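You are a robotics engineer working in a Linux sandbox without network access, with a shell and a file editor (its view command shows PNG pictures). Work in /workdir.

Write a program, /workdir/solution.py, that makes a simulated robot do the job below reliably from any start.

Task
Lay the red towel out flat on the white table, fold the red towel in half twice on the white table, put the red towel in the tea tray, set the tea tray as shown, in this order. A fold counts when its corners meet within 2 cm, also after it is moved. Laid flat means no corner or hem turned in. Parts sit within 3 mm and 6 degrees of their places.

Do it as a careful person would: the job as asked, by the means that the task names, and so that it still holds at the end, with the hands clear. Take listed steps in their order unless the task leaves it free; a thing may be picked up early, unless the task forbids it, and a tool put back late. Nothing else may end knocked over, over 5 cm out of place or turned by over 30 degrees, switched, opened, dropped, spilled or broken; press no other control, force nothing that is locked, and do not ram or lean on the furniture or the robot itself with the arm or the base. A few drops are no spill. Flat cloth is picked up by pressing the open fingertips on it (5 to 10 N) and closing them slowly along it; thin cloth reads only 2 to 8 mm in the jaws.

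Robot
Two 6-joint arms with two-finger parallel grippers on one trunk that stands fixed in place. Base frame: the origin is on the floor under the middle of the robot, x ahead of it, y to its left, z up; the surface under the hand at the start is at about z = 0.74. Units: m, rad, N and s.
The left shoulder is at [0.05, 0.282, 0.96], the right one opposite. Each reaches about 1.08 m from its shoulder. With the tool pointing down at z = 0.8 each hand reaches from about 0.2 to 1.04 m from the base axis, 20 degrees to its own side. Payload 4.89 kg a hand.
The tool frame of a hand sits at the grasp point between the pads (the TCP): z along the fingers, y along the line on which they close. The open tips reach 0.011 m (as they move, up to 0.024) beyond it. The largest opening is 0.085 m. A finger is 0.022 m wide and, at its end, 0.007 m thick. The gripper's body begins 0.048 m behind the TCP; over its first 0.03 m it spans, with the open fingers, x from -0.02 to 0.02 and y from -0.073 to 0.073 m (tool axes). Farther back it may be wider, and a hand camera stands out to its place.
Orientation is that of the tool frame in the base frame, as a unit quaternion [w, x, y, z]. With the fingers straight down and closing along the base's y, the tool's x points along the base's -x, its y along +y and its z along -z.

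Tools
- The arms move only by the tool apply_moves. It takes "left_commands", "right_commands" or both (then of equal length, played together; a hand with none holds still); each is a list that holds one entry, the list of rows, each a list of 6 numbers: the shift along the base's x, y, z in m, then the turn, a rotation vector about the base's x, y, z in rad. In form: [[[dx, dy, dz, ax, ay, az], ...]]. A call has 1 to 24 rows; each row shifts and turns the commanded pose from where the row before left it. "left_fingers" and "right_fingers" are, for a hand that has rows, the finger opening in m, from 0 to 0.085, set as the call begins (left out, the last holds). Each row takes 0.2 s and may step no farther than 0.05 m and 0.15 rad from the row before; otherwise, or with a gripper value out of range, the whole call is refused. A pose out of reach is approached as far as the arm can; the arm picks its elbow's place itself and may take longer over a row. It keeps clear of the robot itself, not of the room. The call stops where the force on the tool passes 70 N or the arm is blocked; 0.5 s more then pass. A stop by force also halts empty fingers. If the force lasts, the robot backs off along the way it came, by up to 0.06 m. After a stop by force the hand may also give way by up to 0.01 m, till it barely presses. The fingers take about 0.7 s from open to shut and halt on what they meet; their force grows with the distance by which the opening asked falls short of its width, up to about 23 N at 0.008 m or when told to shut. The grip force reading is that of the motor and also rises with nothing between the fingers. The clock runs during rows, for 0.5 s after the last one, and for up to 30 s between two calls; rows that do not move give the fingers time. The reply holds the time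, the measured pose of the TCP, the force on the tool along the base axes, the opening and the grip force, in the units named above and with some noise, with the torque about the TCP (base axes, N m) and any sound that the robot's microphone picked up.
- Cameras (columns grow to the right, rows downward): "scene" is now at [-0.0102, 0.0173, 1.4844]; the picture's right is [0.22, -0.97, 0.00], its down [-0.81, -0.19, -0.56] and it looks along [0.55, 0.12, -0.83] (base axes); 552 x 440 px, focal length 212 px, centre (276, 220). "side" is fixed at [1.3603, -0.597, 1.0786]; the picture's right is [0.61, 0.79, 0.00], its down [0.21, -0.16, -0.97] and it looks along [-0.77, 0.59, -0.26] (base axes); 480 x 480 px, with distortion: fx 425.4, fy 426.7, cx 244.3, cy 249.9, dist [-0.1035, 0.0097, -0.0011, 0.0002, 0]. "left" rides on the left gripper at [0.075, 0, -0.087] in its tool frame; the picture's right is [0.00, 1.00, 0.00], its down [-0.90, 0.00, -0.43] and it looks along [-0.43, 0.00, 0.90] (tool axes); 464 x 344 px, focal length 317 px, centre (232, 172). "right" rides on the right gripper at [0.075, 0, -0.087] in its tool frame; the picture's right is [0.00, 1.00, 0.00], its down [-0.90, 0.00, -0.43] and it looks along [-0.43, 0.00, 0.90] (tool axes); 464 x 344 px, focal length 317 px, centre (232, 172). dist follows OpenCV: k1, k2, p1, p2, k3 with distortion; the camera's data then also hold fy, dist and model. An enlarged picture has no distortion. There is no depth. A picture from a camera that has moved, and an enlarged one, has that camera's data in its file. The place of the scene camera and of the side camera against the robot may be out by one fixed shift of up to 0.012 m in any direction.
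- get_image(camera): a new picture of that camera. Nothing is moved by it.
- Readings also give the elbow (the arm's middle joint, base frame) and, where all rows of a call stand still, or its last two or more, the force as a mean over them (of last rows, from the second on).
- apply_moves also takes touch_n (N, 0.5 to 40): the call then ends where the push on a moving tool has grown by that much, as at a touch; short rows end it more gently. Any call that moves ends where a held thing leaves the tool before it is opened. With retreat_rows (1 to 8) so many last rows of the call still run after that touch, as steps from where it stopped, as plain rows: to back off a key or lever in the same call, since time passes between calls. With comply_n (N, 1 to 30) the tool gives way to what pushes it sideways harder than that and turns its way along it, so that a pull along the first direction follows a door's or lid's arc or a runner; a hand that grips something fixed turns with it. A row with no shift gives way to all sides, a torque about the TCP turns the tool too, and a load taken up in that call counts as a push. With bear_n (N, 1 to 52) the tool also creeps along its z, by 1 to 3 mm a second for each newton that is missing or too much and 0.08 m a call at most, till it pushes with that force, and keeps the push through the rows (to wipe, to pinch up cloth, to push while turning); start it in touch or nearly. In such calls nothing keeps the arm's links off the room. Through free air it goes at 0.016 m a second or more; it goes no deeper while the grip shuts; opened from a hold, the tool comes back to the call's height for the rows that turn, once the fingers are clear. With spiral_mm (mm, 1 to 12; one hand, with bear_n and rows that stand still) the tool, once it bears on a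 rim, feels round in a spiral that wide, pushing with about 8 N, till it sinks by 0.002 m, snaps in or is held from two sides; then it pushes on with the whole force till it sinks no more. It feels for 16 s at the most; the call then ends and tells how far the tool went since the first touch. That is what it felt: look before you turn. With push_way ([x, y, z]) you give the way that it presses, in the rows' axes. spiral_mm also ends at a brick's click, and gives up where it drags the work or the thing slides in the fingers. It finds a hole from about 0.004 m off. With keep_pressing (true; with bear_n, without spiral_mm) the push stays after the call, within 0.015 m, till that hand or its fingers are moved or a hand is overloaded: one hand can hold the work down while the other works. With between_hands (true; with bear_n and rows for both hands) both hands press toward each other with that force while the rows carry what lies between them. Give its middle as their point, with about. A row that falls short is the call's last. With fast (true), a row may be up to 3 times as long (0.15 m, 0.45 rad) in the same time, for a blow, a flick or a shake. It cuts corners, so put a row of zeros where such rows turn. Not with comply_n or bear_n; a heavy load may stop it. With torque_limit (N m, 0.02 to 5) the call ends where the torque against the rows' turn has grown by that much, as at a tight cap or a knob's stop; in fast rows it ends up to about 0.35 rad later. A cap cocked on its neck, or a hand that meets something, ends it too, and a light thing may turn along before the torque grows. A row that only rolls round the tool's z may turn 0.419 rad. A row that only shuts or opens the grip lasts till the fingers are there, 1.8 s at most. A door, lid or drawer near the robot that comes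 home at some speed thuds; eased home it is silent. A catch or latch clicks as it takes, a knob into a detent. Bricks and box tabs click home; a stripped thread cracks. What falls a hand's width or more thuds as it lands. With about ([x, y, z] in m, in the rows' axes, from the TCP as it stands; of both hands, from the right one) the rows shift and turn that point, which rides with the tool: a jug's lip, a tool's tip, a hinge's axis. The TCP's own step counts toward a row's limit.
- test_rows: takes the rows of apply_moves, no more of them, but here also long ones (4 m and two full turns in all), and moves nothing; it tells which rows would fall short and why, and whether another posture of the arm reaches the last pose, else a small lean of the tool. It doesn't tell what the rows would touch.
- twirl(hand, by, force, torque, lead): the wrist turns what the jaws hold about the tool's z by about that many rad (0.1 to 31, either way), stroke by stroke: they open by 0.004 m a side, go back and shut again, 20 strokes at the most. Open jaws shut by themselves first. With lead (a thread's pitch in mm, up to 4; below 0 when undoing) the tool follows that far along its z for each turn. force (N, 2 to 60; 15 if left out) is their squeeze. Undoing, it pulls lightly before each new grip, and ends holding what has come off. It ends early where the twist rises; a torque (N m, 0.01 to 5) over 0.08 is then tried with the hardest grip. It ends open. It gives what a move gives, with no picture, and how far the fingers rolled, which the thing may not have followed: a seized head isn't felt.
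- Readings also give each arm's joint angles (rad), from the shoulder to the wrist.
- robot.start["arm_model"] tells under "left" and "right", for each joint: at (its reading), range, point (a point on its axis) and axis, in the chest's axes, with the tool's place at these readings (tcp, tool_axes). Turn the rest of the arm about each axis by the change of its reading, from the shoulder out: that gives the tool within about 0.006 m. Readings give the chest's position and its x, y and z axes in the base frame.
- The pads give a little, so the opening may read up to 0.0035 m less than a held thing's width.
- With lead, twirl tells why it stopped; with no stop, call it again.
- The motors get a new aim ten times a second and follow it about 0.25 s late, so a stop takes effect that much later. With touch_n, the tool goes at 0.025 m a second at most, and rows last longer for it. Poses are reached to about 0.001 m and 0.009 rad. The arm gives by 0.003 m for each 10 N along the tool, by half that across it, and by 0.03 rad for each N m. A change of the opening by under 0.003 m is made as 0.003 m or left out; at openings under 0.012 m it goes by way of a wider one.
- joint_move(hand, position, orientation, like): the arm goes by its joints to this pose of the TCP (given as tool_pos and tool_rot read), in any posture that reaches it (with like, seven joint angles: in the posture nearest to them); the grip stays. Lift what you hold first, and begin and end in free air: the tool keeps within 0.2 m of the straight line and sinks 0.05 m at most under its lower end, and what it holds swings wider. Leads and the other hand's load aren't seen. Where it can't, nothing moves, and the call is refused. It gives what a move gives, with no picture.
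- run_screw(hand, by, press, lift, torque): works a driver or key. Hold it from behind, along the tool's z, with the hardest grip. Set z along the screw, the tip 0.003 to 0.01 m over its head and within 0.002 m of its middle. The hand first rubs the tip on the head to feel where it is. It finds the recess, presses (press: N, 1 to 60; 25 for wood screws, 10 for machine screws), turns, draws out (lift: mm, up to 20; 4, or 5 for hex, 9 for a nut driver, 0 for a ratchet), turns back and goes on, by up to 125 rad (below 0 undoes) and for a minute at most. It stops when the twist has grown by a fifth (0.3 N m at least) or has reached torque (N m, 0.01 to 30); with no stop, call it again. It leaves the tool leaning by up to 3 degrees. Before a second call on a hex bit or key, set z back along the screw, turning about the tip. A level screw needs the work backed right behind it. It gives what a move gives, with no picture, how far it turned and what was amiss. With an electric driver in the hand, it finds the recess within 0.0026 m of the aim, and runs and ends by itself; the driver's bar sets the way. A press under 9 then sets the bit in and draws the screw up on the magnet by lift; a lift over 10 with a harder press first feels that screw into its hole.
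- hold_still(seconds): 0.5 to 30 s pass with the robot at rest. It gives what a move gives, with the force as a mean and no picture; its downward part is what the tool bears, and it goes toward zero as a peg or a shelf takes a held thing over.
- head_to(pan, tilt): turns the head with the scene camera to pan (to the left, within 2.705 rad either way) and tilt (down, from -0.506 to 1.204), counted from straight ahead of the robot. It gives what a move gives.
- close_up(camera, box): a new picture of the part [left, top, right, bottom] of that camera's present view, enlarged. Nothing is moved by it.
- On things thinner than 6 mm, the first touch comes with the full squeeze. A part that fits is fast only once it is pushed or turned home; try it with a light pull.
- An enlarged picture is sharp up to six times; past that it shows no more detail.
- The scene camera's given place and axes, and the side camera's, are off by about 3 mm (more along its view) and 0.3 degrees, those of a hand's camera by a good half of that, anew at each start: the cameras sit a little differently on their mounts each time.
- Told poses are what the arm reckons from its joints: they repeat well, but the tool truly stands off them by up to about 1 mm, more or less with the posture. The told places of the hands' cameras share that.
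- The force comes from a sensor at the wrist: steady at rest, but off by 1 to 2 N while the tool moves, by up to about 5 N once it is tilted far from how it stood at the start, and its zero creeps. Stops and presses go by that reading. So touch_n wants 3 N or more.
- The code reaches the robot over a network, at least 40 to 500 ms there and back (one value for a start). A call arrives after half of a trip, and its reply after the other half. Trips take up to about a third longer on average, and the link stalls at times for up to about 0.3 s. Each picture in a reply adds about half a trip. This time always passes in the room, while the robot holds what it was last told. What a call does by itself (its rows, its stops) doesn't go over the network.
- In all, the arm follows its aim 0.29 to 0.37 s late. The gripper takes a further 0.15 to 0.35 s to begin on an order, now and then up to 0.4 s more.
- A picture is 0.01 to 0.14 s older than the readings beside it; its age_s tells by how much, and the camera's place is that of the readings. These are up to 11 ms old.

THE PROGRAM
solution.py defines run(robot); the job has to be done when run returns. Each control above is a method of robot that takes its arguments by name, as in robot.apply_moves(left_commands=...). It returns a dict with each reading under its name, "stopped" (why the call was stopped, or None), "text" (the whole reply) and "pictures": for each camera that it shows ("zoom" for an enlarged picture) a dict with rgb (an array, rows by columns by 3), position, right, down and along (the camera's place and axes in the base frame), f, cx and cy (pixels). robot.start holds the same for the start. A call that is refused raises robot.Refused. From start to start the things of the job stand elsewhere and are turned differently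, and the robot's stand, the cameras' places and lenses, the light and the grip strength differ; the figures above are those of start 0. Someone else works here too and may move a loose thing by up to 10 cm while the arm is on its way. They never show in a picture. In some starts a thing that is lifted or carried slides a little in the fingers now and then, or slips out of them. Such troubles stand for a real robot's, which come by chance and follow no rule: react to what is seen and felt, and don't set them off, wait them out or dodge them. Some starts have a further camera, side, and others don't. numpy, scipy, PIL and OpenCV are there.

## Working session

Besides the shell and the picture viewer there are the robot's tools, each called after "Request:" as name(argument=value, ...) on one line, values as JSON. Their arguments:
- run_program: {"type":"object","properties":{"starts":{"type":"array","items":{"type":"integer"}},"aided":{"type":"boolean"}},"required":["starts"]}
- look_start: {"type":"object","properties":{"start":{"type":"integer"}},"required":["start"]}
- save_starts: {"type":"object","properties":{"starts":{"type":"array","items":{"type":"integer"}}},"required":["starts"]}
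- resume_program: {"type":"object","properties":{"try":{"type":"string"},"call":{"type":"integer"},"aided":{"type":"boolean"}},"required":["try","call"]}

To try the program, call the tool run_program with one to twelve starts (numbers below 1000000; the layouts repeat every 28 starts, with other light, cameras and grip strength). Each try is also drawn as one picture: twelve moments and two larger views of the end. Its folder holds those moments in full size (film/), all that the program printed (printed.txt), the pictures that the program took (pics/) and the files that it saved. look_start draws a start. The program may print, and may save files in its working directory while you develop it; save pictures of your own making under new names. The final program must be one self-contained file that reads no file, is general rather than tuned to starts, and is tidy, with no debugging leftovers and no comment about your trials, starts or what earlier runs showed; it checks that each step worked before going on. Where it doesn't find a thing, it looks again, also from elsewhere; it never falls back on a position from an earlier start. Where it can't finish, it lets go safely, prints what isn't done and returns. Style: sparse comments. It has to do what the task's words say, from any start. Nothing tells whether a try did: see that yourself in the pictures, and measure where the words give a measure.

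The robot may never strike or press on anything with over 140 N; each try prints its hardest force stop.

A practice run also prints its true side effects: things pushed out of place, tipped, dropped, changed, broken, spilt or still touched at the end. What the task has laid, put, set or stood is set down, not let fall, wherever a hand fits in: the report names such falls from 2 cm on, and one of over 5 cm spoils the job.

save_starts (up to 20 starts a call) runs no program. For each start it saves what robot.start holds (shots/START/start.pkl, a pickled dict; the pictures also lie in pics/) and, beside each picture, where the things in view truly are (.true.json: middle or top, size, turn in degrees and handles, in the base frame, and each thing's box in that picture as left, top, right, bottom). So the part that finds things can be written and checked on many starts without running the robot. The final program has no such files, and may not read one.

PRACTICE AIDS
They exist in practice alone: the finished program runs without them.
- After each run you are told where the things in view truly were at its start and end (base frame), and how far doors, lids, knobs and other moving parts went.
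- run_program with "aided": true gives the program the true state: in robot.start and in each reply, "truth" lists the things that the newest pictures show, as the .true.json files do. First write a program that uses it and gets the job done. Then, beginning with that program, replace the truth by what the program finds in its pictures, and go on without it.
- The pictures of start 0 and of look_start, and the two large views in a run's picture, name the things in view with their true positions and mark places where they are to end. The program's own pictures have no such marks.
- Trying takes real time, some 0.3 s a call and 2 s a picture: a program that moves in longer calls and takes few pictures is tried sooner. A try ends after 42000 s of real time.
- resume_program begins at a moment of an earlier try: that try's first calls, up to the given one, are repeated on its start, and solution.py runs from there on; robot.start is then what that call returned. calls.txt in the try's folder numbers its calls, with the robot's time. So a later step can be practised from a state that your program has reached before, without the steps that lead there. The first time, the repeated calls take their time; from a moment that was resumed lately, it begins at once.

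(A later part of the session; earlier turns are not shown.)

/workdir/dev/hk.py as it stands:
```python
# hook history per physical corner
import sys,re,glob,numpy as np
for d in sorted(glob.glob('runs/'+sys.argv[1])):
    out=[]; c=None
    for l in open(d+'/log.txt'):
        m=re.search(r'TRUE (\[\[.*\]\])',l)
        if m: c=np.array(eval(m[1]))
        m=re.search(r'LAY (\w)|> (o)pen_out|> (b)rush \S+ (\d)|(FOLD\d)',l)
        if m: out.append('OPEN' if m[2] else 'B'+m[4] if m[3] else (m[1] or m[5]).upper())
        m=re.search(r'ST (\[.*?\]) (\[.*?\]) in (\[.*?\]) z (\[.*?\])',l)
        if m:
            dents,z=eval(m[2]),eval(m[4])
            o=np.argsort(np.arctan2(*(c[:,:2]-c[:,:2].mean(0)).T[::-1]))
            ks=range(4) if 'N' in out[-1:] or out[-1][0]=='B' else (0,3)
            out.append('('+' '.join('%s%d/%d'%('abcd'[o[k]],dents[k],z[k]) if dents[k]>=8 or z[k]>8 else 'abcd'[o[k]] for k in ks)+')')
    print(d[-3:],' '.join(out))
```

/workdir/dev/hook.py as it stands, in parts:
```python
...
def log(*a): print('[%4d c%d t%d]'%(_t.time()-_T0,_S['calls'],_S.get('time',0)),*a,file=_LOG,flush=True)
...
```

Request:
run_program(starts=[198,199,200,201,202,203,204,206,207,208,209,210], aided=true)

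```text
start 198: the program ran to its end; ended at 536 s after 275 calls; force stops 0; side effects: none; picture: runs/096_start198/film.png
truly, at the start (base frame, m): red towel middle [0.93, -0.099, 0.768], its own corners [[0.955, -0.094, 0.741], [1.036, -0.099, 0.741], [0.87, -0.072, 0.755], [0.772, -0.155, 0.743]], 17% lying open; white table top [0.87, 0.035, 0.74], turned 0.0 degrees; tea tray top [0.395, -0.188, 0.744], turned 0.0 degrees; glass holder middle [0.251, 0.057, 0.755], turned -169.0 degrees; gold-rimmed tea glass middle [0.256, 0.137, 0.78], turned 135.0 degrees; glass holder middle [0.344, 0.059, 0.755], turned -13.0 degrees; gold-rimmed tea glass middle [0.34, 0.137, 0.78], turned -141.0 degrees; glass holder middle [0.415, 0.14, 0.755], turned -179.0 degrees; gold-rimmed tea glass middle [0.523, 0.148, 0.78], turned -92.0 degrees; sugar shaker middle [0.516, 0.071, 0.772], turned 171.0 degrees; hex nut middle [0.686, 0.458, 0.809], turned 93.0 degrees; hex nut middle [0.642, 0.46, 0.809], turned 89.0 degrees; hex nut middle [0.686, 0.495, 0.809], turned 92.0 degrees; hex nut middle [0.64, 0.493, 0.809], turned 90.0 degrees; fixings tray middle [0.66, 0.52, 0.82], turned 90.0 degrees; upholstery button middle [0.52, 0.45, 0.806], turned 90.0 degrees
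truly, at the end (base frame, m): red towel middle [0.397, -0.179, 0.747], its own corners [[0.294, -0.102, 0.746], [0.295, -0.101, 0.745], [0.291, -0.097, 0.749], [0.293, -0.096, 0.747]], 26% lying open; white table top [0.87, 0.035, 0.74], turned 0.0 degrees; tea tray top [0.395, -0.188, 0.744], turned 0.0 degrees; glass holder middle [0.291, -0.044, 0.759], turned 145.0 degrees; gold-rimmed tea glass middle [0.291, -0.043, 0.789], turned 122.0 degrees; glass holder middle [0.355, -0.045, 0.759], turned -71.0 degrees; gold-rimmed tea glass middle [0.355, -0.045, 0.789], turned -142.0 degrees; glass holder middle [0.421, -0.046, 0.759], turned -180.0 degrees; gold-rimmed tea glass middle [0.42, -0.045, 0.789], turned -126.0 degrees; sugar shaker middle [0.494, -0.044, 0.776], turned 171.0 degrees; tea tray middle [0.395, -0.145, 0.752], turned 0.0 degrees; tea tray leaflet middle [0.44, 0.299, 0.873], turned -1.0 degrees
truly, parts that move: button press ram slides from 0 (shut) to 42 (open) mm: 0 at the start, 0 to 0 on the way, 0 at the end
Done.

start 199: the program ran to its end; ended at 1430 s after 650 calls; force stops 0; side effects: none; picture: runs/096_start199/film.png
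truly, at the start (base frame, m): red towel middle [0.93, -0.049, 0.768], its own corners [[0.955, -0.044, 0.741], [1.036, -0.049, 0.741], [0.87, -0.022, 0.755], [0.772, -0.105, 0.743]], 17% lying open; white table top [0.87, 0.085, 0.74], turned 0.0 degrees; tea tray top [0.395, -0.138, 0.744], turned 0.0 degrees; glass holder middle [0.258, 0.108, 0.755], turned 6.0 degrees; gold-rimmed tea glass middle [0.267, 0.186, 0.78], turned 19.0 degrees; glass holder middle [0.345, 0.126, 0.755], turned -89.0 degrees; gold-rimmed tea glass middle [0.366, 0.192, 0.78], turned 1.0 degrees; glass holder middle [0.462, 0.113, 0.755], turned -5.0 degrees; gold-rimmed tea glass middle [0.496, 0.181, 0.78], turned -5.0 degrees; sugar shaker middle [0.633, 0.188, 0.772], turned 1.0 degrees; tea tray leaflet middle [0.435, 0.338, 0.873], turned -1.0 degrees; upholstery button middle [0.52, 0.5, 0.806], turned 90.0 degrees; tea tray middle [0.395, -0.095, 0.752], turned 0.0 degrees; upholstery button middle [0.52, 0.545, 0.806], turned 90.0 degrees; fixings tray middle [0.66, 0.57, 0.82], turned 90.0 degrees; hex nut middle [0.641, 0.582, 0.809], turned 91.0 degrees
truly, at the end (base frame, m): red towel middle [0.403, -0.135, 0.749], its own corners [[0.294, -0.053, 0.745], [0.298, -0.069, 0.745], [0.295, -0.057, 0.752], [0.291, -0.062, 0.749]], 26% lying open; white table top [0.87, 0.085, 0.74], turned 0.0 degrees; tea tray top [0.395, -0.138, 0.744], turned 0.0 degrees; glass holder middle [0.289, 0.006, 0.759], turned -42.0 degrees; gold-rimmed tea glass middle [0.289, 0.006, 0.789], turned 7.0 degrees; glass holder middle [0.355, 0.006, 0.759], turned 180.0 degrees; gold-rimmed tea glass middle [0.355, 0.006, 0.789], turned 1.0 degrees; glass holder middle [0.42, 0.004, 0.759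], turned -34.0 degrees; gold-rimmed tea glass middle [0.496, 0.181, 0.78], turned -5.0 degrees; sugar shaker middle [0.633, 0.188, 0.772], turned 1.0 degrees; tea tray middle [0.395, -0.095, 0.752], turned 0.0 degrees; tea tray leaflet middle [0.435, 0.338, 0.873], turned -1.0 degrees
truly, parts that move: button press lever turns from 0 (shut) to 80 (open) degrees: -0 at the start, -0 to -0 on the way, -0 at the end; button press ram slides from 0 (shut) to 42 (open) mm: 0 at the start, 0 to 0 on the way, 0 at the end
Starting over, as this failed: fold it once
Starting over, as this failed: fold it once
Trying again: stopped in row 7 (right hand): the held thing left the tool; the commanded pose is now the measured one

start 200: the program ran to its end; ended at 818 s after 370 calls; force stops 0; side effects: none; picture: runs/096_start200/film.png
truly, at the start (base frame, m): red towel middle [0.93, -0.049, 0.768], its own corners [[0.955, -0.044, 0.741], [1.036, -0.049, 0.741], [0.87, -0.022, 0.755], [0.772, -0.105, 0.743]], 17% lying open; white table top [0.87, 0.085, 0.74], turned 0.0 degrees; tea tray top [0.395, -0.138, 0.744], turned 0.0 degrees; glass holder middle [0.259, 0.127, 0.755], turned 7.0 degrees; gold-rimmed tea glass middle [0.287, 0.202, 0.78], turned -10.0 degrees; glass holder middle [0.34, 0.102, 0.755], turned -13.0 degrees; gold-rimmed tea glass middle [0.358, 0.189, 0.78], turned 3.0 degrees; glass holder middle [0.424, 0.106, 0.755], turned -176.0 degrees; gold-rimmed tea glass middle [0.435, 0.178, 0.78], turned -6.0 degrees; sugar shaker middle [0.518, 0.16, 0.772], turned -59.0 degrees; tea tray leaflet middle [0.44, 0.344, 0.873], turned 0.0 degrees; upholstery button middle [0.52, 0.5, 0.806], turned 90.0 degrees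; fixings tray middle [0.66, 0.57, 0.82], turned 90.0 degrees; button press lever middle [0.375, 0.582, 1.125], turned to -0.0 degrees (shut 0.0, open 80.0); upholstery button middle [0.52, 0.59, 0.806], turned 90.0 degrees; button press ram middle [0.36, 0.55, 0.896], slid to 0.0 (shut 0.0, open 0.042)
truly, at the end (base frame, m): red towel middle [0.396, -0.131, 0.748], its own corners [[0.288, -0.06, 0.745], [0.298, -0.056, 0.745], [0.284, -0.054, 0.752], [0.288, -0.055, 0.747]], 26% lying open; white table top [0.87, 0.085, 0.74], turned 0.0 degrees; tea tray top [0.395, -0.138, 0.744], turned 0.0 degrees; glass holder middle [0.421, 0.006, 0.759], turned -21.0 degrees; gold-rimmed tea glass middle [0.421, 0.005, 0.789], turned -23.0 degrees; glass holder middle [0.29, 0.006, 0.759], turned -58.0 degrees; gold-rimmed tea glass middle [0.29, 0.006, 0.789], turned 1.0 degrees; glass holder middle [0.356, 0.005, 0.759], turned 116.0 degrees; gold-rimmed tea glass middle [0.356, 0.005, 0.789], turned -6.0 degrees; sugar shaker middle [0.493, 0.005, 0.776], turned -58.0 degrees; tea tray middle [0.395, -0.095, 0.752], turned 0.0 degrees; tea tray leaflet middle [0.44, 0.344, 0.873], turned 0.0 degrees
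truly, parts that move: button press lever turns from 0 (shut) to 80 (open) degrees: -0 at the start, -0 to -0 on the way, -0 at the end; button press ram slides from 0 (shut) to 42 (open) mm: 0 at the start, 0 to 0 on the way, 0 at the end
Trying again: a corner is not where it was
Done.

start 201: the program ran to its end; ended at 726 s after 337 calls; force stops 0; side effects: none; picture: runs/096_start201/film.png
truly, at the start (base frame, m): red towel middle [0.93, -0.049, 0.768], its own corners [[0.955, -0.044, 0.741], [1.036, -0.049, 0.741], [0.87, -0.022, 0.755], [0.772, -0.105, 0.743]], 17% lying open; white table top [0.87, 0.085, 0.74], turned 0.0 degrees; tea tray top [0.395, -0.138, 0.744], turned 0.0 degrees; glass holder middle [0.269, 0.093, 0.755], turned 5.0 degrees; gold-rimmed tea glass middle [0.27, 0.175, 0.78], turned 3.0 degrees; glass holder middle [0.34, 0.094, 0.755], turned -6.0 degrees; gold-rimmed tea glass middle [0.337, 0.177, 0.78], turned 0.0 degrees; glass holder middle [0.439, 0.102, 0.755], turned 10.0 degrees; gold-rimmed tea glass middle [0.432, 0.18, 0.78], turned -2.0 degrees; sugar shaker middle [0.519, 0.156, 0.772], turned -8.0 degrees; tea tray leaflet middle [0.432, 0.341, 0.873], turned -1.0 degrees; upholstery button middle [0.52, 0.5, 0.806], turned 90.0 degrees; tea tray middle [0.395, -0.095, 0.752], turned 0.0 degrees; upholstery button middle [0.52, 0.545, 0.806], turned 90.0 degrees; button press ram middle [0.36, 0.55, 0.896], slid to 0.0 (shut 0.0, open 0.042); hex nut middle [0.64, 0.544, 0.809], turned 90.0 degrees
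truly, at the end (base frame, m): red towel middle [0.4, -0.132, 0.749], its own corners [[0.305, -0.042, 0.745], [0.284, -0.075, 0.745], [0.288, -0.062, 0.745], [0.29, -0.056, 0.746]], 26% lying open; white table top [0.87, 0.085, 0.74], turned 0.0 degrees; tea tray top [0.394, -0.139, 0.744], turned -1.0 degrees; glass holder middle [0.291, 0.007, 0.759], turned -55.0 degrees; gold-rimmed tea glass middle [0.291, 0.007, 0.789], turned -9.0 degrees; glass holder middle [0.355, 0.005, 0.759], turned -80.0 degrees; gold-rimmed tea glass middle [0.355, 0.006, 0.789], turned 0.0 degrees; glass holder middle [0.421, 0.003, 0.759], turned -47.0 degrees; gold-rimmed tea glass middle [0.421, 0.004, 0.789], turned -3.0 degrees; sugar shaker middle [0.494, 0.004, 0.776], turned -12.0 degrees; tea tray middle [0.394, -0.096, 0.752], turned -1.0 degrees; tea tray leaflet middle [0.432, 0.341, 0.873], turned -1.0 degrees
truly, parts that move: button press ram slides from 0 (shut) to 42 (open) mm: 0 at the start, 0 to 0 on the way, 0 at the end; button press lever turns from 0 (shut) to 80 (open) degrees: -0 at the start, -0 to -0 on the way, -0 at the end
Done.

start 202: the program ran to its end; ended at 664 s after 310 calls; force stops 0; side effects: none; picture: runs/096_start202/film.png
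truly, at the start (base frame, m): red towel middle [0.93, -0.099, 0.768], its own corners [[0.955, -0.094, 0.741], [1.036, -0.099, 0.741], [0.87, -0.072, 0.755], [0.772, -0.155, 0.743]], 17% lying open; white table top [0.87, 0.035, 0.74], turned 0.0 degrees; tea tray top [0.395, -0.188, 0.744], turned 0.0 degrees; glass holder middle [0.245, 0.059, 0.755], turned -5.0 degrees; gold-rimmed tea glass middle [0.253, 0.128, 0.78], turned -179.0 degrees; glass holder middle [0.334, 0.047, 0.755], turned -3.0 degrees; gold-rimmed tea glass middle [0.345, 0.126, 0.78], turned 7.0 degrees; glass holder middle [0.539, 0.046, 0.755], turned 118.0 degrees; gold-rimmed tea glass middle [0.43, 0.078, 0.78], turned 7.0 degrees; sugar shaker middle [0.542, 0.131, 0.772], turned 49.0 degrees; hex nut middle [0.686, 0.458, 0.809], turned 93.0 degrees; hex nut middle [0.686, 0.495, 0.809], turned 92.0 degrees; hex nut middle [0.64, 0.493, 0.809], turned 90.0 degrees; fixings tray middle [0.66, 0.52, 0.82], turned 90.0 degrees; hex nut middle [0.641, 0.532, 0.809], turned 91.0 degrees; upholstery button middle [0.52, 0.45, 0.806], turned 90.0 degrees
truly, at the end (base frame, m): red towel middle [0.404, -0.183, 0.747], its own corners [[0.301, -0.105, 0.746], [0.304, -0.104, 0.745], [0.298, -0.1, 0.749], [0.299, -0.102, 0.747]], 26% lying open; white table top [0.87, 0.035, 0.74], turned 0.0 degrees; tea tray top [0.395, -0.188, 0.744], turned 0.0 degrees; glass holder middle [0.356, -0.045, 0.759], turned -62.0 degrees; gold-rimmed tea glass middle [0.421, -0.044, 0.789], turned 169.0 degrees; glass holder middle [0.29, -0.044, 0.759], turned -48.0 degrees; gold-rimmed tea glass middle [0.356, -0.045, 0.789], turned 1.0 degrees; glass holder middle [0.421, -0.044, 0.759], turned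 73.0 degrees; gold-rimmed tea glass middle [0.29, -0.044, 0.789], turned 6.0 degrees; sugar shaker middle [0.493, -0.045, 0.776], turned 48.0 degrees; tea tray middle [0.395, -0.145, 0.752], turned 0.0 degrees; tea tray leaflet middle [0.44, 0.298, 0.873], turned -1.0 degrees
truly, parts that move: button press lever turns from 0 (shut) to 80 (open) degrees: -0 at the start, -0 to -0 on the way, -0 at the end
Trying again: the tea glass is not where it was
Done.

start 203: the program ran to its end; ended at 705 s after 333 calls; force stops 0; side effects: none; picture: runs/096_start203/film.png
truly, at the start (base frame, m): red towel middle [0.93, -0.049, 0.768], its own corners [[0.955, -0.044, 0.741], [1.036, -0.049, 0.741], [0.87, -0.022, 0.755], [0.772, -0.105, 0.743]], 17% lying open; white table top [0.87, 0.085, 0.74], turned 0.0 degrees; tea tray top [0.395, -0.138, 0.744], turned 0.0 degrees; glass holder middle [0.27, 0.108, 0.755], turned -5.0 degrees; gold-rimmed tea glass middle [0.291, 0.201, 0.78], turned 174.0 degrees; glass holder middle [0.357, 0.097, 0.755], turned -4.0 degrees; gold-rimmed tea glass middle [0.365, 0.189, 0.78], turned -7.0 degrees; glass holder middle [0.575, 0.187, 0.755], turned -59.0 degrees; gold-rimmed tea glass middle [0.446, 0.154, 0.78], turned 138.0 degrees; sugar shaker middle [0.541, 0.106, 0.772], turned 3.0 degrees; tea tray leaflet middle [0.44, 0.344, 0.873], turned 0.0 degrees; upholstery button middle [0.52, 0.5, 0.806], turned 90.0 degrees; upholstery button middle [0.52, 0.545, 0.806], turned 90.0 degrees; button press ram middle [0.36, 0.55, 0.896], slid to 0.0 (shut 0.0, open 0.042); fixings tray middle [0.66, 0.57, 0.82], turned 90.0 degrees; hex nut middle [0.641, 0.582, 0.809], turned 91.0 degrees
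truly, at the end (base frame, m): red towel middle [0.398, -0.134, 0.748], its own corners [[0.297, -0.051, 0.745], [0.289, -0.059, 0.753], [0.289, -0.063, 0.754], [0.288, -0.065, 0.754]], 27% lying open; white table top [0.87, 0.085, 0.74], turned 0.0 degrees; tea tray top [0.395, -0.138, 0.744], turned 0.0 degrees; glass holder middle [0.356, 0.006, 0.759], turned -33.0 degrees; gold-rimmed tea glass middle [0.42, 0.006, 0.789], turned 162.0 degrees; glass holder middle [0.291, 0.005, 0.759], turned -43.0 degrees; gold-rimmed tea glass middle [0.355, 0.006, 0.789], turned -7.0 degrees; glass holder middle [0.42, 0.006, 0.759], turned -81.0 degrees; gold-rimmed tea glass middle [0.291, 0.005, 0.789], turned 138.0 degrees; sugar shaker middle [0.494, 0.005, 0.776], turned 9.0 degrees; tea tray middle [0.395, -0.095, 0.752], turned 0.0 degrees; tea tray leaflet middle [0.44, 0.344, 0.873], turned 0.0 degrees
truly, parts that move: button press ram slides from 0 (shut) to 42 (open) mm: 0 at the start, 0 to 0 on the way, 0 at the end; button press lever turns from 0 (shut) to 80 (open) degrees: -0 at the start, -0 to -0 on the way, -0 at the end
Done.

start 204: the program ran to its end; ended at 696 s after 323 calls; force stops 0; side effects: none; picture: runs/096_start204/film.png
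truly, at the start (base frame, m): red towel middle [0.93, -0.049, 0.768], its own corners [[0.955, -0.044, 0.741], [1.036, -0.049, 0.741], [0.87, -0.022, 0.755], [0.772, -0.105, 0.743]], 17% lying open; white table top [0.87, 0.085, 0.74], turned 0.0 degrees; tea tray top [0.395, -0.138, 0.744], turned 0.0 degrees; glass holder middle [0.256, 0.097, 0.755], turned 16.0 degrees; gold-rimmed tea glass middle [0.291, 0.177, 0.78], turned 1.0 degrees; glass holder middle [0.357, 0.107, 0.755], turned -4.0 degrees; gold-rimmed tea glass middle [0.367, 0.192, 0.78], turned -4.0 degrees; glass holder middle [0.442, 0.113, 0.755], turned 164.0 degrees; gold-rimmed tea glass middle [0.507, 0.193, 0.78], turned 142.0 degrees; sugar shaker middle [0.605, 0.191, 0.772], turned 1.0 degrees; tea tray leaflet middle [0.44, 0.344, 0.873], turned 0.0 degrees; upholstery button middle [0.52, 0.5, 0.806], turned 90.0 degrees; hex nut middle [0.64, 0.543, 0.809], turned 90.0 degrees; upholstery button middle [0.52, 0.545, 0.806], turned 90.0 degrees; tea tray middle [0.395, -0.095, 0.752], turned 0.0 degrees; fixings tray middle [0.66, 0.57, 0.82], turned 90.0 degrees
truly, at the end (base frame, m): red towel middle [0.398, -0.132, 0.747], its own corners [[0.298, -0.048, 0.748], [0.291, -0.051, 0.75], [0.287, -0.06, 0.749], [0.288, -0.063, 0.751]], 27% lying open; white table top [0.87, 0.085, 0.74], turned 0.0 degrees; tea tray top [0.393, -0.137, 0.744], turned -1.0 degrees; glass holder middle [0.29, 0.009, 0.759], turned -8.0 degrees; gold-rimmed tea glass middle [0.29, 0.009, 0.789], turned -11.0 degrees; glass holder middle [0.355, 0.007, 0.759], turned -91.0 degrees; gold-rimmed tea glass middle [0.355, 0.006, 0.789], turned -5.0 degrees; glass holder middle [0.422, 0.006, 0.759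], turned 163.0 degrees; gold-rimmed tea glass middle [0.422, 0.007, 0.789], turned 141.0 degrees; sugar shaker middle [0.494, 0.005, 0.776], turned 4.0 degrees; tea tray middle [0.394, -0.094, 0.752], turned -1.0 degrees; tea tray leaflet middle [0.44, 0.344, 0.873], turned 0.0 degrees
truly, parts that move: button press lever turns from 0 (shut) to 80 (open) degrees: -0 at the start, -0 to -0 on the way, -0 at the end; button press ram slides from 0 (shut) to 42 (open) mm: 0 at the start, 0 to 0 on the way, 0 at the end
Done.

start 206: the program ran to its end; ended at 868 s after 405 calls; force stops 0; side effects: none; picture: runs/096_start206/film.png
truly, at the start (base frame, m): red towel middle [0.93, -0.049, 0.768], its own corners [[0.955, -0.044, 0.741], [1.036, -0.049, 0.741], [0.87, -0.022, 0.755], [0.772, -0.105, 0.743]], 17% lying open; white table top [0.87, 0.085, 0.74], turned 0.0 degrees; tea tray top [0.395, -0.138, 0.744], turned 0.0 degrees; glass holder middle [0.25, 0.093, 0.755], turned -97.0 degrees; gold-rimmed tea glass middle [0.286, 0.192, 0.78], turned 6.0 degrees; glass holder middle [0.572, 0.199, 0.755], turned 175.0 degrees; gold-rimmed tea glass middle [0.368, 0.174, 0.78], turned -4.0 degrees; glass holder middle [0.414, 0.103, 0.755], turned 84.0 degrees; gold-rimmed tea glass middle [0.449, 0.189, 0.78], turned -167.0 degrees; sugar shaker middle [0.511, 0.105, 0.772], turned 17.0 degrees; tea tray leaflet middle [0.44, 0.344, 0.873], turned 0.0 degrees; tea tray middle [0.395, -0.095, 0.752], turned 0.0 degrees; upholstery button middle [0.52, 0.5, 0.806], turned 90.0 degrees; upholstery button middle [0.52, 0.545, 0.806], turned 90.0 degrees; fixings tray middle [0.66, 0.57, 0.82], turned 90.0 degrees; button press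 lever middle [0.375, 0.582, 1.125], turned to -0.0 degrees (shut 0.0, open 80.0)
truly, at the end (base frame, m): red towel middle [0.4, -0.131, 0.748], its own corners [[0.291, -0.059, 0.746], [0.3, -0.058, 0.745], [0.292, -0.051, 0.754], [0.295, -0.054, 0.745]], 27% lying open; white table top [0.87, 0.085, 0.74], turned 0.0 degrees; tea tray top [0.395, -0.138, 0.744], turned 0.0 degrees; glass holder middle [0.291, 0.005, 0.759], turned -108.0 degrees; gold-rimmed tea glass middle [0.422, 0.006, 0.789], turned -6.0 degrees; glass holder middle [0.421, 0.006, 0.759], turned 172.0 degrees; gold-rimmed tea glass middle [0.291, 0.005, 0.789], turned 1.0 degrees; glass holder middle [0.355, 0.006, 0.759], turned -36.0 degrees; gold-rimmed tea glass middle [0.355, 0.006, 0.789], turned -169.0 degrees; sugar shaker middle [0.493, 0.005, 0.776], turned 17.0 degrees; tea tray middle [0.395, -0.095, 0.752], turned 0.0 degrees; tea tray leaflet middle [0.44, 0.344, 0.873], turned 0.0 degrees
truly, parts that move: button press lever turns from 0 (shut) to 80 (open) degrees: -0 at the start, -0 to -0 on the way, -0 at the end; button press ram slides from 0 (shut) to 42 (open) mm: 0 at the start, 0 to 0 on the way, 0 at the end
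Trying again: the tea glass is not where it was
Done.

start 207: the program ran to its end; ended at 543 s after 281 calls; force stops 0; side effects: none; picture: runs/096_start207/film.png
truly, at the start (base frame, m): red towel middle [0.93, -0.049, 0.768], its own corners [[0.955, -0.044, 0.741], [1.036, -0.049, 0.741], [0.87, -0.022, 0.755], [0.772, -0.105, 0.743]], 17% lying open; white table top [0.87, 0.085, 0.74], turned 0.0 degrees; tea tray top [0.395, -0.138, 0.744], turned 0.0 degrees; glass holder middle [0.287, 0.117, 0.755], turned 0.0 degrees; gold-rimmed tea glass middle [0.27, 0.189, 0.78], turned -77.0 degrees; glass holder middle [0.364, 0.109, 0.755], turned 3.0 degrees; gold-rimmed tea glass middle [0.353, 0.197, 0.78], turned -13.0 degrees; glass holder middle [0.5, 0.114, 0.755], turned 93.0 degrees; gold-rimmed tea glass middle [0.553, 0.189, 0.78], turned 125.0 degrees; sugar shaker middle [0.461, 0.191, 0.772], turned -102.0 degrees; tea tray leaflet middle [0.44, 0.344, 0.873], turned 0.0 degrees; tea tray middle [0.395, -0.095, 0.752], turned 0.0 degrees; upholstery button middle [0.52, 0.5, 0.806], turned 90.0 degrees; upholstery button middle [0.52, 0.545, 0.806], turned 90.0 degrees; button press lever middle [0.375, 0.582, 1.125], turned to -0.0 degrees (shut 0.0, open 80.0); fixings tray middle [0.66, 0.57, 0.82], turned 90.0 degrees
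truly, at the end (base frame, m): red towel middle [0.399, -0.132, 0.748], its own corners [[0.291, -0.058, 0.746], [0.296, -0.062, 0.745], [0.293, -0.052, 0.751], [0.29, -0.054, 0.749]], 27% lying open; white table top [0.87, 0.085, 0.74], turned 0.0 degrees; tea tray top [0.395, -0.138, 0.744], turned 0.0 degrees; glass holder middle [0.291, 0.005, 0.759], turned 34.0 degrees; gold-rimmed tea glass middle [0.291, 0.005, 0.789], turned -88.0 degrees; glass holder middle [0.356, 0.006, 0.759], turned 38.0 degrees; gold-rimmed tea glass middle [0.357, 0.006, 0.789], turned -13.0 degrees; glass holder middle [0.421, 0.005, 0.759], turned 17.0 degrees; gold-rimmed tea glass middle [0.422, 0.005, 0.789], turned 125.0 degrees; sugar shaker middle [0.494, 0.005, 0.776], turned -102.0 degrees; tea tray middle [0.395, -0.095, 0.752], turned 0.0 degrees; tea tray leaflet middle [0.44, 0.344, 0.873], turned 0.0 degrees
truly, parts that move: button press lever turns from 0 (shut) to 80 (open) degrees: -0 at the start, -0 to -0 on the way, -0 at the end; button press ram slides from 0 (shut) to 42 (open) mm: 0 at the start, 0 to 0 on the way, 0 at the end
Done.

start 208: the program ran to its end; ended at 530 s after 275 calls; force stops 0; side effects: none; picture: runs/096_start208/film.png
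truly, at the start (base frame, m): red towel middle [0.93, -0.099, 0.768], its own corners [[0.955, -0.094, 0.741], [1.036, -0.099, 0.741], [0.87, -0.072, 0.755], [0.772, -0.155, 0.743]], 17% lying open; white table top [0.87, 0.035, 0.74], turned 0.0 degrees; tea tray top [0.395, -0.188, 0.744], turned 0.0 degrees; glass holder middle [0.242, 0.051, 0.755], turned 78.0 degrees; gold-rimmed tea glass middle [0.261, 0.148, 0.78], turned -17.0 degrees; glass holder middle [0.343, 0.086, 0.755], turned -70.0 degrees; gold-rimmed tea glass middle [0.367, 0.158, 0.78], turned -1.0 degrees; glass holder middle [0.442, 0.068, 0.755], turned 8.0 degrees; gold-rimmed tea glass middle [0.454, 0.14, 0.78], turned 0.0 degrees; sugar shaker middle [0.544, 0.121, 0.772], turned 66.0 degrees; fixings tray middle [0.66, 0.52, 0.82], turned 90.0 degrees; upholstery button middle [0.52, 0.45, 0.806], turned 90.0 degrees; tea tray leaflet middle [0.439, 0.3, 0.873], turned -1.0 degrees; tea tray middle [0.395, -0.145, 0.752], turned 0.0 degrees; upholstery button middle [0.52, 0.54, 0.806], turned 90.0 degrees; new stud end middle [0.62, 0.68, 0.819], turned -180.0 degrees
truly, at the end (base frame, m): red towel middle [0.403, -0.184, 0.747], its own corners [[0.296, -0.108, 0.746], [0.299, -0.106, 0.745], [0.297, -0.105, 0.75], [0.296, -0.107, 0.748]], 27% lying open; white table top [0.87, 0.035, 0.74], turned 0.0 degrees; tea tray top [0.395, -0.188, 0.744], turned 0.0 degrees; glass holder middle [0.29, -0.044, 0.759], turned 48.0 degrees; gold-rimmed tea glass middle [0.29, -0.044, 0.789], turned -29.0 degrees; glass holder middle [0.42, -0.044, 0.759], turned -157.0 degrees; gold-rimmed tea glass middle [0.42, -0.044, 0.789], turned -2.0 degrees; glass holder middle [0.356, -0.044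, 0.759], turned -39.0 degrees; gold-rimmed tea glass middle [0.356, -0.044, 0.789], turned 0.0 degrees; sugar shaker middle [0.492, -0.045, 0.776], turned 66.0 degrees; tea tray middle [0.395, -0.145, 0.752], turned 0.0 degrees; tea tray leaflet middle [0.439, 0.3, 0.873], turned -1.0 degrees
Done.

start 209: the program ran to its end; ended at 584 s after 288 calls; force stops 0; side effects: none; picture: runs/096_start209/film.png
truly, at the start (base frame, m): red towel middle [0.93, -0.049, 0.768], its own corners [[0.955, -0.044, 0.741], [1.036, -0.049, 0.741], [0.87, -0.022, 0.755], [0.772, -0.105, 0.743]], 17% lying open; white table top [0.87, 0.085, 0.74], turned 0.0 degrees; tea tray top [0.395, -0.138, 0.744], turned 0.0 degrees; glass holder middle [0.251, 0.107, 0.755], turned -54.0 degrees; gold-rimmed tea glass middle [0.283, 0.194, 0.78], turned -10.0 degrees; glass holder middle [0.359, 0.112, 0.755], turned -24.0 degrees; gold-rimmed tea glass middle [0.401, 0.202, 0.78], turned -12.0 degrees; glass holder middle [0.448, 0.113, 0.755], turned -8.0 degrees; gold-rimmed tea glass middle [0.5, 0.198, 0.78], turned -124.0 degrees; sugar shaker middle [0.534, 0.112, 0.772], turned -7.0 degrees; tea tray leaflet middle [0.44, 0.344, 0.873], turned 0.0 degrees; tea tray middle [0.395, -0.095, 0.752], turned 0.0 degrees; upholstery button middle [0.52, 0.5, 0.806], turned 90.0 degrees; hex nut middle [0.64, 0.543, 0.809], turned 90.0 degrees; fixings tray middle [0.66, 0.57, 0.82], turned 90.0 degrees; upholstery button middle [0.52, 0.545, 0.806], turned 90.0 degrees
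truly, at the end (base frame, m): red towel middle [0.4, -0.131, 0.747], its own corners [[0.291, -0.059, 0.746], [0.294, -0.054, 0.745], [0.291, -0.058, 0.751], [0.29, -0.06, 0.747]], 26% lying open; white table top [0.87, 0.085, 0.74], turned 0.0 degrees; tea tray top [0.395, -0.138, 0.744], turned 0.0 degrees; glass holder middle [0.29, 0.006, 0.759], turned -88.0 degrees; gold-rimmed tea glass middle [0.29, 0.005, 0.789], turned -21.0 degrees; glass holder middle [0.355, 0.006, 0.759], turned -36.0 degrees; gold-rimmed tea glass middle [0.355, 0.006, 0.789], turned -12.0 degrees; glass holder middle [0.421, 0.005, 0.759], turned -8.0 degrees; gold-rimmed tea glass middle [0.421, 0.005, 0.789], turned -124.0 degrees; sugar shaker middle [0.493, 0.005, 0.776], turned -7.0 degrees; tea tray middle [0.395, -0.095, 0.752], turned 0.0 degrees; tea tray leaflet middle [0.44, 0.344, 0.873], turned 0.0 degrees
truly, parts that move: button press lever turns from 0 (shut) to 80 (open) degrees: -0 at the start, -0 to -0 on the way, -0 at the end; button press ram slides from 0 (shut) to 42 (open) mm: 0 at the start, 0 to 0 on the way, 0 at the end
Done.

start 210: the program ran to its end; ended at 615 s after 281 calls; force stops 0; side effects: none; picture: runs/096_start210/film.png
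truly, at the start (base frame, m): red towel middle [0.93, -0.049, 0.768], its own corners [[0.955, -0.044, 0.741], [1.036, -0.049, 0.741], [0.87, -0.022, 0.755], [0.772, -0.105, 0.743]], 17% lying open; white table top [0.87, 0.085, 0.74], turned 0.0 degrees; tea tray top [0.395, -0.138, 0.744], turned 0.0 degrees; glass holder middle [0.264, 0.096, 0.755], turned 17.0 degrees; gold-rimmed tea glass middle [0.468, 0.099, 0.78], turned 77.0 degrees; glass holder middle [0.34, 0.101, 0.755], turned -13.0 degrees; gold-rimmed tea glass middle [0.351, 0.189, 0.78], turned 18.0 degrees; glass holder middle [0.538, 0.182, 0.755], turned -140.0 degrees; gold-rimmed tea glass middle [0.44, 0.192, 0.78], turned 0.0 degrees; sugar shaker middle [0.272, 0.189, 0.772], turned 78.0 degrees; tea tray leaflet middle [0.44, 0.344, 0.873], turned 0.0 degrees; upholstery button middle [0.52, 0.5, 0.806], turned 90.0 degrees; hex nut middle [0.64, 0.543, 0.809], turned 90.0 degrees; upholstery button middle [0.52, 0.545, 0.806], turned 90.0 degrees; hex nut middle [0.686, 0.545, 0.809], turned 92.0 degrees; fixings tray middle [0.66, 0.57, 0.82], turned 90.0 degrees
truly, at the end (base frame, m): red towel middle [0.402, -0.132, 0.748], its own corners [[0.297, -0.053, 0.746], [0.3, -0.054, 0.745], [0.295, -0.053, 0.75], [0.296, -0.052, 0.748]], 26% lying open; white table top [0.87, 0.085, 0.74], turned 0.0 degrees; tea tray top [0.395, -0.138, 0.744], turned 0.0 degrees; glass holder middle [0.291, 0.006, 0.759], turned -24.0 degrees; gold-rimmed tea glass middle [0.292, 0.006, 0.789], turned 77.0 degrees; glass holder middle [0.356, 0.006, 0.759], turned -53.0 degrees; gold-rimmed tea glass middle [0.356, 0.006, 0.789], turned 18.0 degrees; glass holder middle [0.422, 0.005, 0.759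], turned -139.0 degrees; gold-rimmed tea glass middle [0.422, 0.005, 0.789], turned 0.0 degrees; sugar shaker middle [0.492, 0.005, 0.776], turned 67.0 degrees; tea tray middle [0.395, -0.095, 0.752], turned 0.0 degrees; tea tray leaflet middle [0.44, 0.344, 0.873], turned 0.0 degrees
truly, parts that move: button press lever turns from 0 (shut) to 80 (open) degrees: -0 at the start, -0 to -0 on the way, -0 at the end; button press ram slides from 0 (shut) to 42 (open) mm: 0 at the start, 0 to 0 on the way, 0 at the end
Done.
```

```bash
cd /workdir; python3 dev/hk.py '096*' | cut -c1-400; cat > fd.sh <<'EOF'
#!/bin/bash
# fd.sh NNN: fold distances per run
for d in runs/$1_start*; do echo "== ${d##*start}"; grep -hE "FOLD|SETT|IN " $d/log.txt | sed -E 's/^\[ *[0-9]+ //; s/at \[[^]]*\] //; s/\.0//g' | cut -c1-${2:-190}; done
EOF
chmod +x fd.sh; ./fd.sh 096
```

```text
198 OPEN F (c b) N (c d a b) FOLD1 FOLD2
199 OPEN F (c b31/1) O (d a) N (d c b5/18 a) FOLD1 OPEN F O O (c b) N (c d12/21 a b) B1 (c d2/17 a b) O (d17/1 a) B0 (d16/1 c11/3 b a) O (c b) N (c d22/14 a b) B1 (c d4/20 a b) FOLD1 OPEN F (d9/1 a) B0 (d c9/2 b a) N (d c8/2 b2/10 a) B1 (d c b2/9 a10/4) O (c b) N (c d2/10 a b) FOLD1 FOLD2
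200 OPEN OPEN OPEN F (d a) N (d c11/1 b a) O (c7/16 b) N (c d a b) FOLD1 FOLD2
201 OPEN O O (d a) N (d c b a) FOLD1 FOLD2
202 OPEN F (c b) N (c d a b) FOLD1 FOLD2
203 OPEN F (c b39/4) O (d a) N (d c b a) FOLD1 FOLD2
204 OPEN F (c b20/1) O (d a) N (d c b9/21 a) B2 (d c b7/20 a) FOLD1 FOLD2
206 OPEN O O O (c14/3 b17/4) B0 (c13/2 d a2/33 b17/4) O (d13/1 a) B0 (d13/1 c b10/3 a) O (c b) N (c d6/9 a b) FOLD1 FOLD2
207 OPEN F (c b) N (c d a b) FOLD1 FOLD2
208 OPEN F (c b) N (c d a b) FOLD1 FOLD2
209 OPEN F (c b) N (c d a b) FOLD1 FOLD2
210 OPEN F (c b) N (c d a b) FOLD1 FOLD2
== 198
c81 t188] FOLD1 sides [154, 456, 158, 454] dents [1, 1, 6, 1] top 0.751 D 450 458 4 8 455 454 (888,142,2) (886,146,1) (886,-313,1) (886,-308,8)
c101 t235] FOLD2 sides [151, 224, 164, 229] dents [2, 1, 2, 3] top 0.754 D 6 9 3 5 6 9 (893,-77,2) (892,-74,1) (897,-79,7) (897,-82,2)
c134 t306] IN sides [228, 150, 228, 157] dents [2, 1, 1, 3] top 0.759 D 6 6 1 3 6 5 (294,-102,6) (295,-101,5) (291,-97,9) (293,-96,7)
== 199
c105 t245] FOLD1 sides [152, 460, 159, 451] dents [7, 6, 20, 3] top 0.762 D 458 443 30 5 463 438 (869,204,1) (882,184,20) (888,-259,2) (886,-254,1)
c305 t717] FOLD1 sides [151, 460, 176, 455] dents [7, 11, 11, 5] top 0.762 D 446 456 45 22 443 459 (886,195,1) (842,207,4) (884,-248,1) (878,-251,22)
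c455 t1062] FOLD1 sides [157, 459, 149, 448] dents [3, 5, 6, 4] top 0.77 D 453 459 22 12 453 459 (881,197,1) (859,203,1) (886,-256,1) (885,-256,13)
c482 t1122] FOLD2 sides [147, 226, 162, 226] dents [7, 2, 4, 7] top 0.774 D 10 23 24 5 12 18 (896,-28,1) (873,-20,1) (890,-32,11) (888,-28,8)
c500 t1166] SETTLED sides [153, 228, 146, 228] dents [0, 4, 2, 3] top 0.769 D 10 13 16 11 14 8 (904,-78,1) (889,-85,1) (899,-88,10) (894,-79,5)
c526 t1222] IN sides [228, 155, 231, 152] dents [0, 1, 6, 2] top 0.766 D 10 14 16 7 8 10 (294,-53,5) (298,-69,5) (295,-57,12) (291,-62,9)
== 200
c162 t419] FOLD1 sides [157, 462, 156, 456] dents [0, 4, 4, 2] top 0.751 D 452 452 9 12 461 443 (889,195,4) (887,186,1) (884,-266,1) (888,-257,8)
c182 t469] FOLD2 sides [162, 226, 162, 229] dents [7, 2, 1, 2] top 0.761 D 9 12 9 10 7 6 (892,-28,3) (891,-37,1) (895,-29,10) (897,-36,3)
c215 t545] IN sides [228, 158, 229, 139] dents [2, 1, 6, 3] top 0.761 D 5 15 10 6 10 10 (288,-60,5) (298,-56,5) (284,-54,12) (288,-55,7)
== 201
c126 t306] FOLD1 sides [150, 465, 160, 453] dents [1, 2, 13, 2] top 0.755 D 453 455 28 11 442 466 (898,194,1) (873,207,3) (887,-248,3) (884,-259,1)
c146 t355] FOLD2 sides [151, 230, 161, 222] dents [1, 0, 8, 2] top 0.772 D 6 27 29 5 2 24 (900,-20,1) (875,-5,2) (898,-20,3) (897,-15,3)
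c179 t428] IN sides [227, 152, 228, 171] dents [6, 3, 1, 17] top 0.774 D 19 14 39 6 26 20 (305,-42,5) (285,-76,5) (288,-62,5) (291,-56,6)
== 202
c81 t210] FOLD1 sides [154, 454, 157, 452] dents [3, 3, 6, 3] top 0.751 D 454 457 1 4 457 455 (887,145,2) (886,146,1) (886,-312,1) (887,-309,4)
c101 t262] FOLD2 sides [149, 227, 157, 230] dents [3, 0, 1, 5] top 0.755 D 3 5 3 2 5 3 (896,-77,2) (894,-75,1) (893,-75,6) (893,-77,4)
c134 t341] IN sides [228, 154, 228, 151] dents [1, 1, 3, 9] top 0.76 D 3 8 3 2 6 5 (301,-105,6) (304,-104,5) (298,-100,9) (299,-102,7)
== 203
c98 t245] FOLD1 sides [151, 452, 152, 453] dents [3, 3, 3, 3] top 0.757 D 456 452 15 2 454 454 (886,195,2) (886,193,17) (888,-259,1) (886,-261,1)
c118 t297] FOLD2 sides [157, 224, 148, 225] dents [1, 2, 2, 2] top 0.768 D 13 5 10 2 10 6 (892,-22,1) (893,-22,11) (890,-26,11) (888,-26,13)
c151 t374] IN sides [224, 150, 227, 165] dents [0, 1, 4, 8] top 0.76 D 18 4 13 2 17 6 (297,-51,5) (289,-59,13) (289,-63,14) (288,-65,14)
== 204
c108 t260] FOLD1 sides [153, 457, 153, 454] dents [2, 3, 5, 2] top 0.763 D 459 435 28 5 456 438 (889,194,4) (888,173,23) (888,-262,2) (884,-265,1)
c128 t309] FOLD2 sides [157, 221, 147, 225] dents [0, 1, 1, 1] top 0.767 D 24 16 30 4 23 19 (894,-17,2) (883,-41,18) (891,-27,23) (888,-24,25)
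c146 t354] SETTLED sides [149, 233, 165, 224] dents [1, 1, 5, 3] top 0.753 D 15 8 10 5 15 9 (902,-77,3) (897,-69,7) (889,-68,5) (888,-73,7)
c179 t429] IN sides [224, 152, 230, 160] dents [1, 0, 2, 6] top 0.76 D 18 9 7 4 15 12 (298,-51,8) (292,-55,11) (288,-63,9) (289,-67,11)
== 206
c173 t421] FOLD1 sides [156, 452, 157, 452] dents [1, 2, 5, 0] top 0.751 D 449 454 6 15 460 443 (886,199,3) (887,193,1) (886,-261,1) (881,-250,11)
c200 t486] FOLD2 sides [157, 228, 167, 228] dents [5, 1, 1, 3] top 0.757 D 8 13 6 11 13 3 (890,-25,2) (891,-31,1) (895,-29,14) (890,-33,4)
c218 t532] SETTLED sides [155, 226, 168, 231] dents [5, 3, 3, 6] top 0.756 D 9 11 10 8 13 5 (890,-73,1) (892,-83,1) (899,-80,9) (896,-80,1)
c244 t591] IN sides [228, 151, 229, 163] dents [9, 3, 3, 6] top 0.76 D 6 13 9 9 11 6 (291,-59,6) (300,-58,5) (292,-51,14) (295,-54,5)
== 207
c80 t187] FOLD1 sides [158, 452, 152, 454] dents [1, 3, 3, 2] top 0.757 D 451 456 17 5 452 455 (886,195,3) (869,199,3) (884,-257,1) (887,-256,6)
c107 t247] FOLD2 sides [164, 225, 159, 230] dents [6, 1, 4, 1] top 0.759 D 4 17 13 4 6 17 (894,-34,2) (881,-30,1) (896,-38,6) (897,-37,2)
c140 t317] IN sides [232, 155, 234, 167] dents [4, 3, 7, 2] top 0.759 D 5 12 6 4 8 10 (291,-58,6) (296,-62,5) (293,-52,11) (290,-54,9)
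== 208
c81 t189] FOLD1 sides [155, 455, 157, 455] dents [2, 3, 4, 2] top 0.75 D 452 460 3 6 457 455 (888,144,3) (888,147,1) (887,-313,1) (888,-308,5)
c101 t235] FOLD2 sides [151, 225, 154, 227] dents [2, 0, 1, 3] top 0.756 D 6 9 3 5 6 9 (893,-69,3) (893,-66,1) (888,-71,7) (890,-75,4)
c134 t305] IN sides [226, 155, 229, 150] dents [1, 1, 6, 4] top 0.758 D 2 5 3 3 5 4 (296,-108,6) (299,-106,5) (297,-105,10) (296,-107,8)
== 209
c80 t198] FOLD1 sides [154, 456, 157, 453] dents [2, 3, 5, 1] top 0.752 D 450 457 4 6 453 454 (886,194,2) (885,198,1) (887,-259,1) (887,-256,7)
c100 t247] FOLD2 sides [158, 226, 161, 224] dents [5, 1, 4, 2] top 0.756 D 5 9 4 2 5 9 (893,-25,2) (891,-21,1) (894,-29,6) (893,-30,4)
c133 t321] IN sides [223, 154, 228, 152] dents [1, 1, 5, 4] top 0.758 D 1 7 5 4 5 7 (291,-59,6) (294,-54,5) (291,-58,11) (290,-60,7)
== 210
c80 t209] FOLD1 sides [156, 455, 157, 452] dents [0, 3, 5, 0] top 0.75 D 452 458 2 7 456 454 (886,195,2) (885,197,1) (885,-261,1) (887,-257,7)
c107 t276] FOLD2 sides [156, 225, 165, 231] dents [4, 1, 1, 5] top 0.754 D 4 6 2 2 4 7 (891,-32,2) (889,-31,1) (892,-34,6) (893,-36,4)
c140 t353] IN sides [229, 154, 230, 154] dents [1, 1, 1, 4] top 0.759 D 2 7 3 2 4 5 (297,-53,6) (300,-54,5) (295,-53,10) (296,-52,8)
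```

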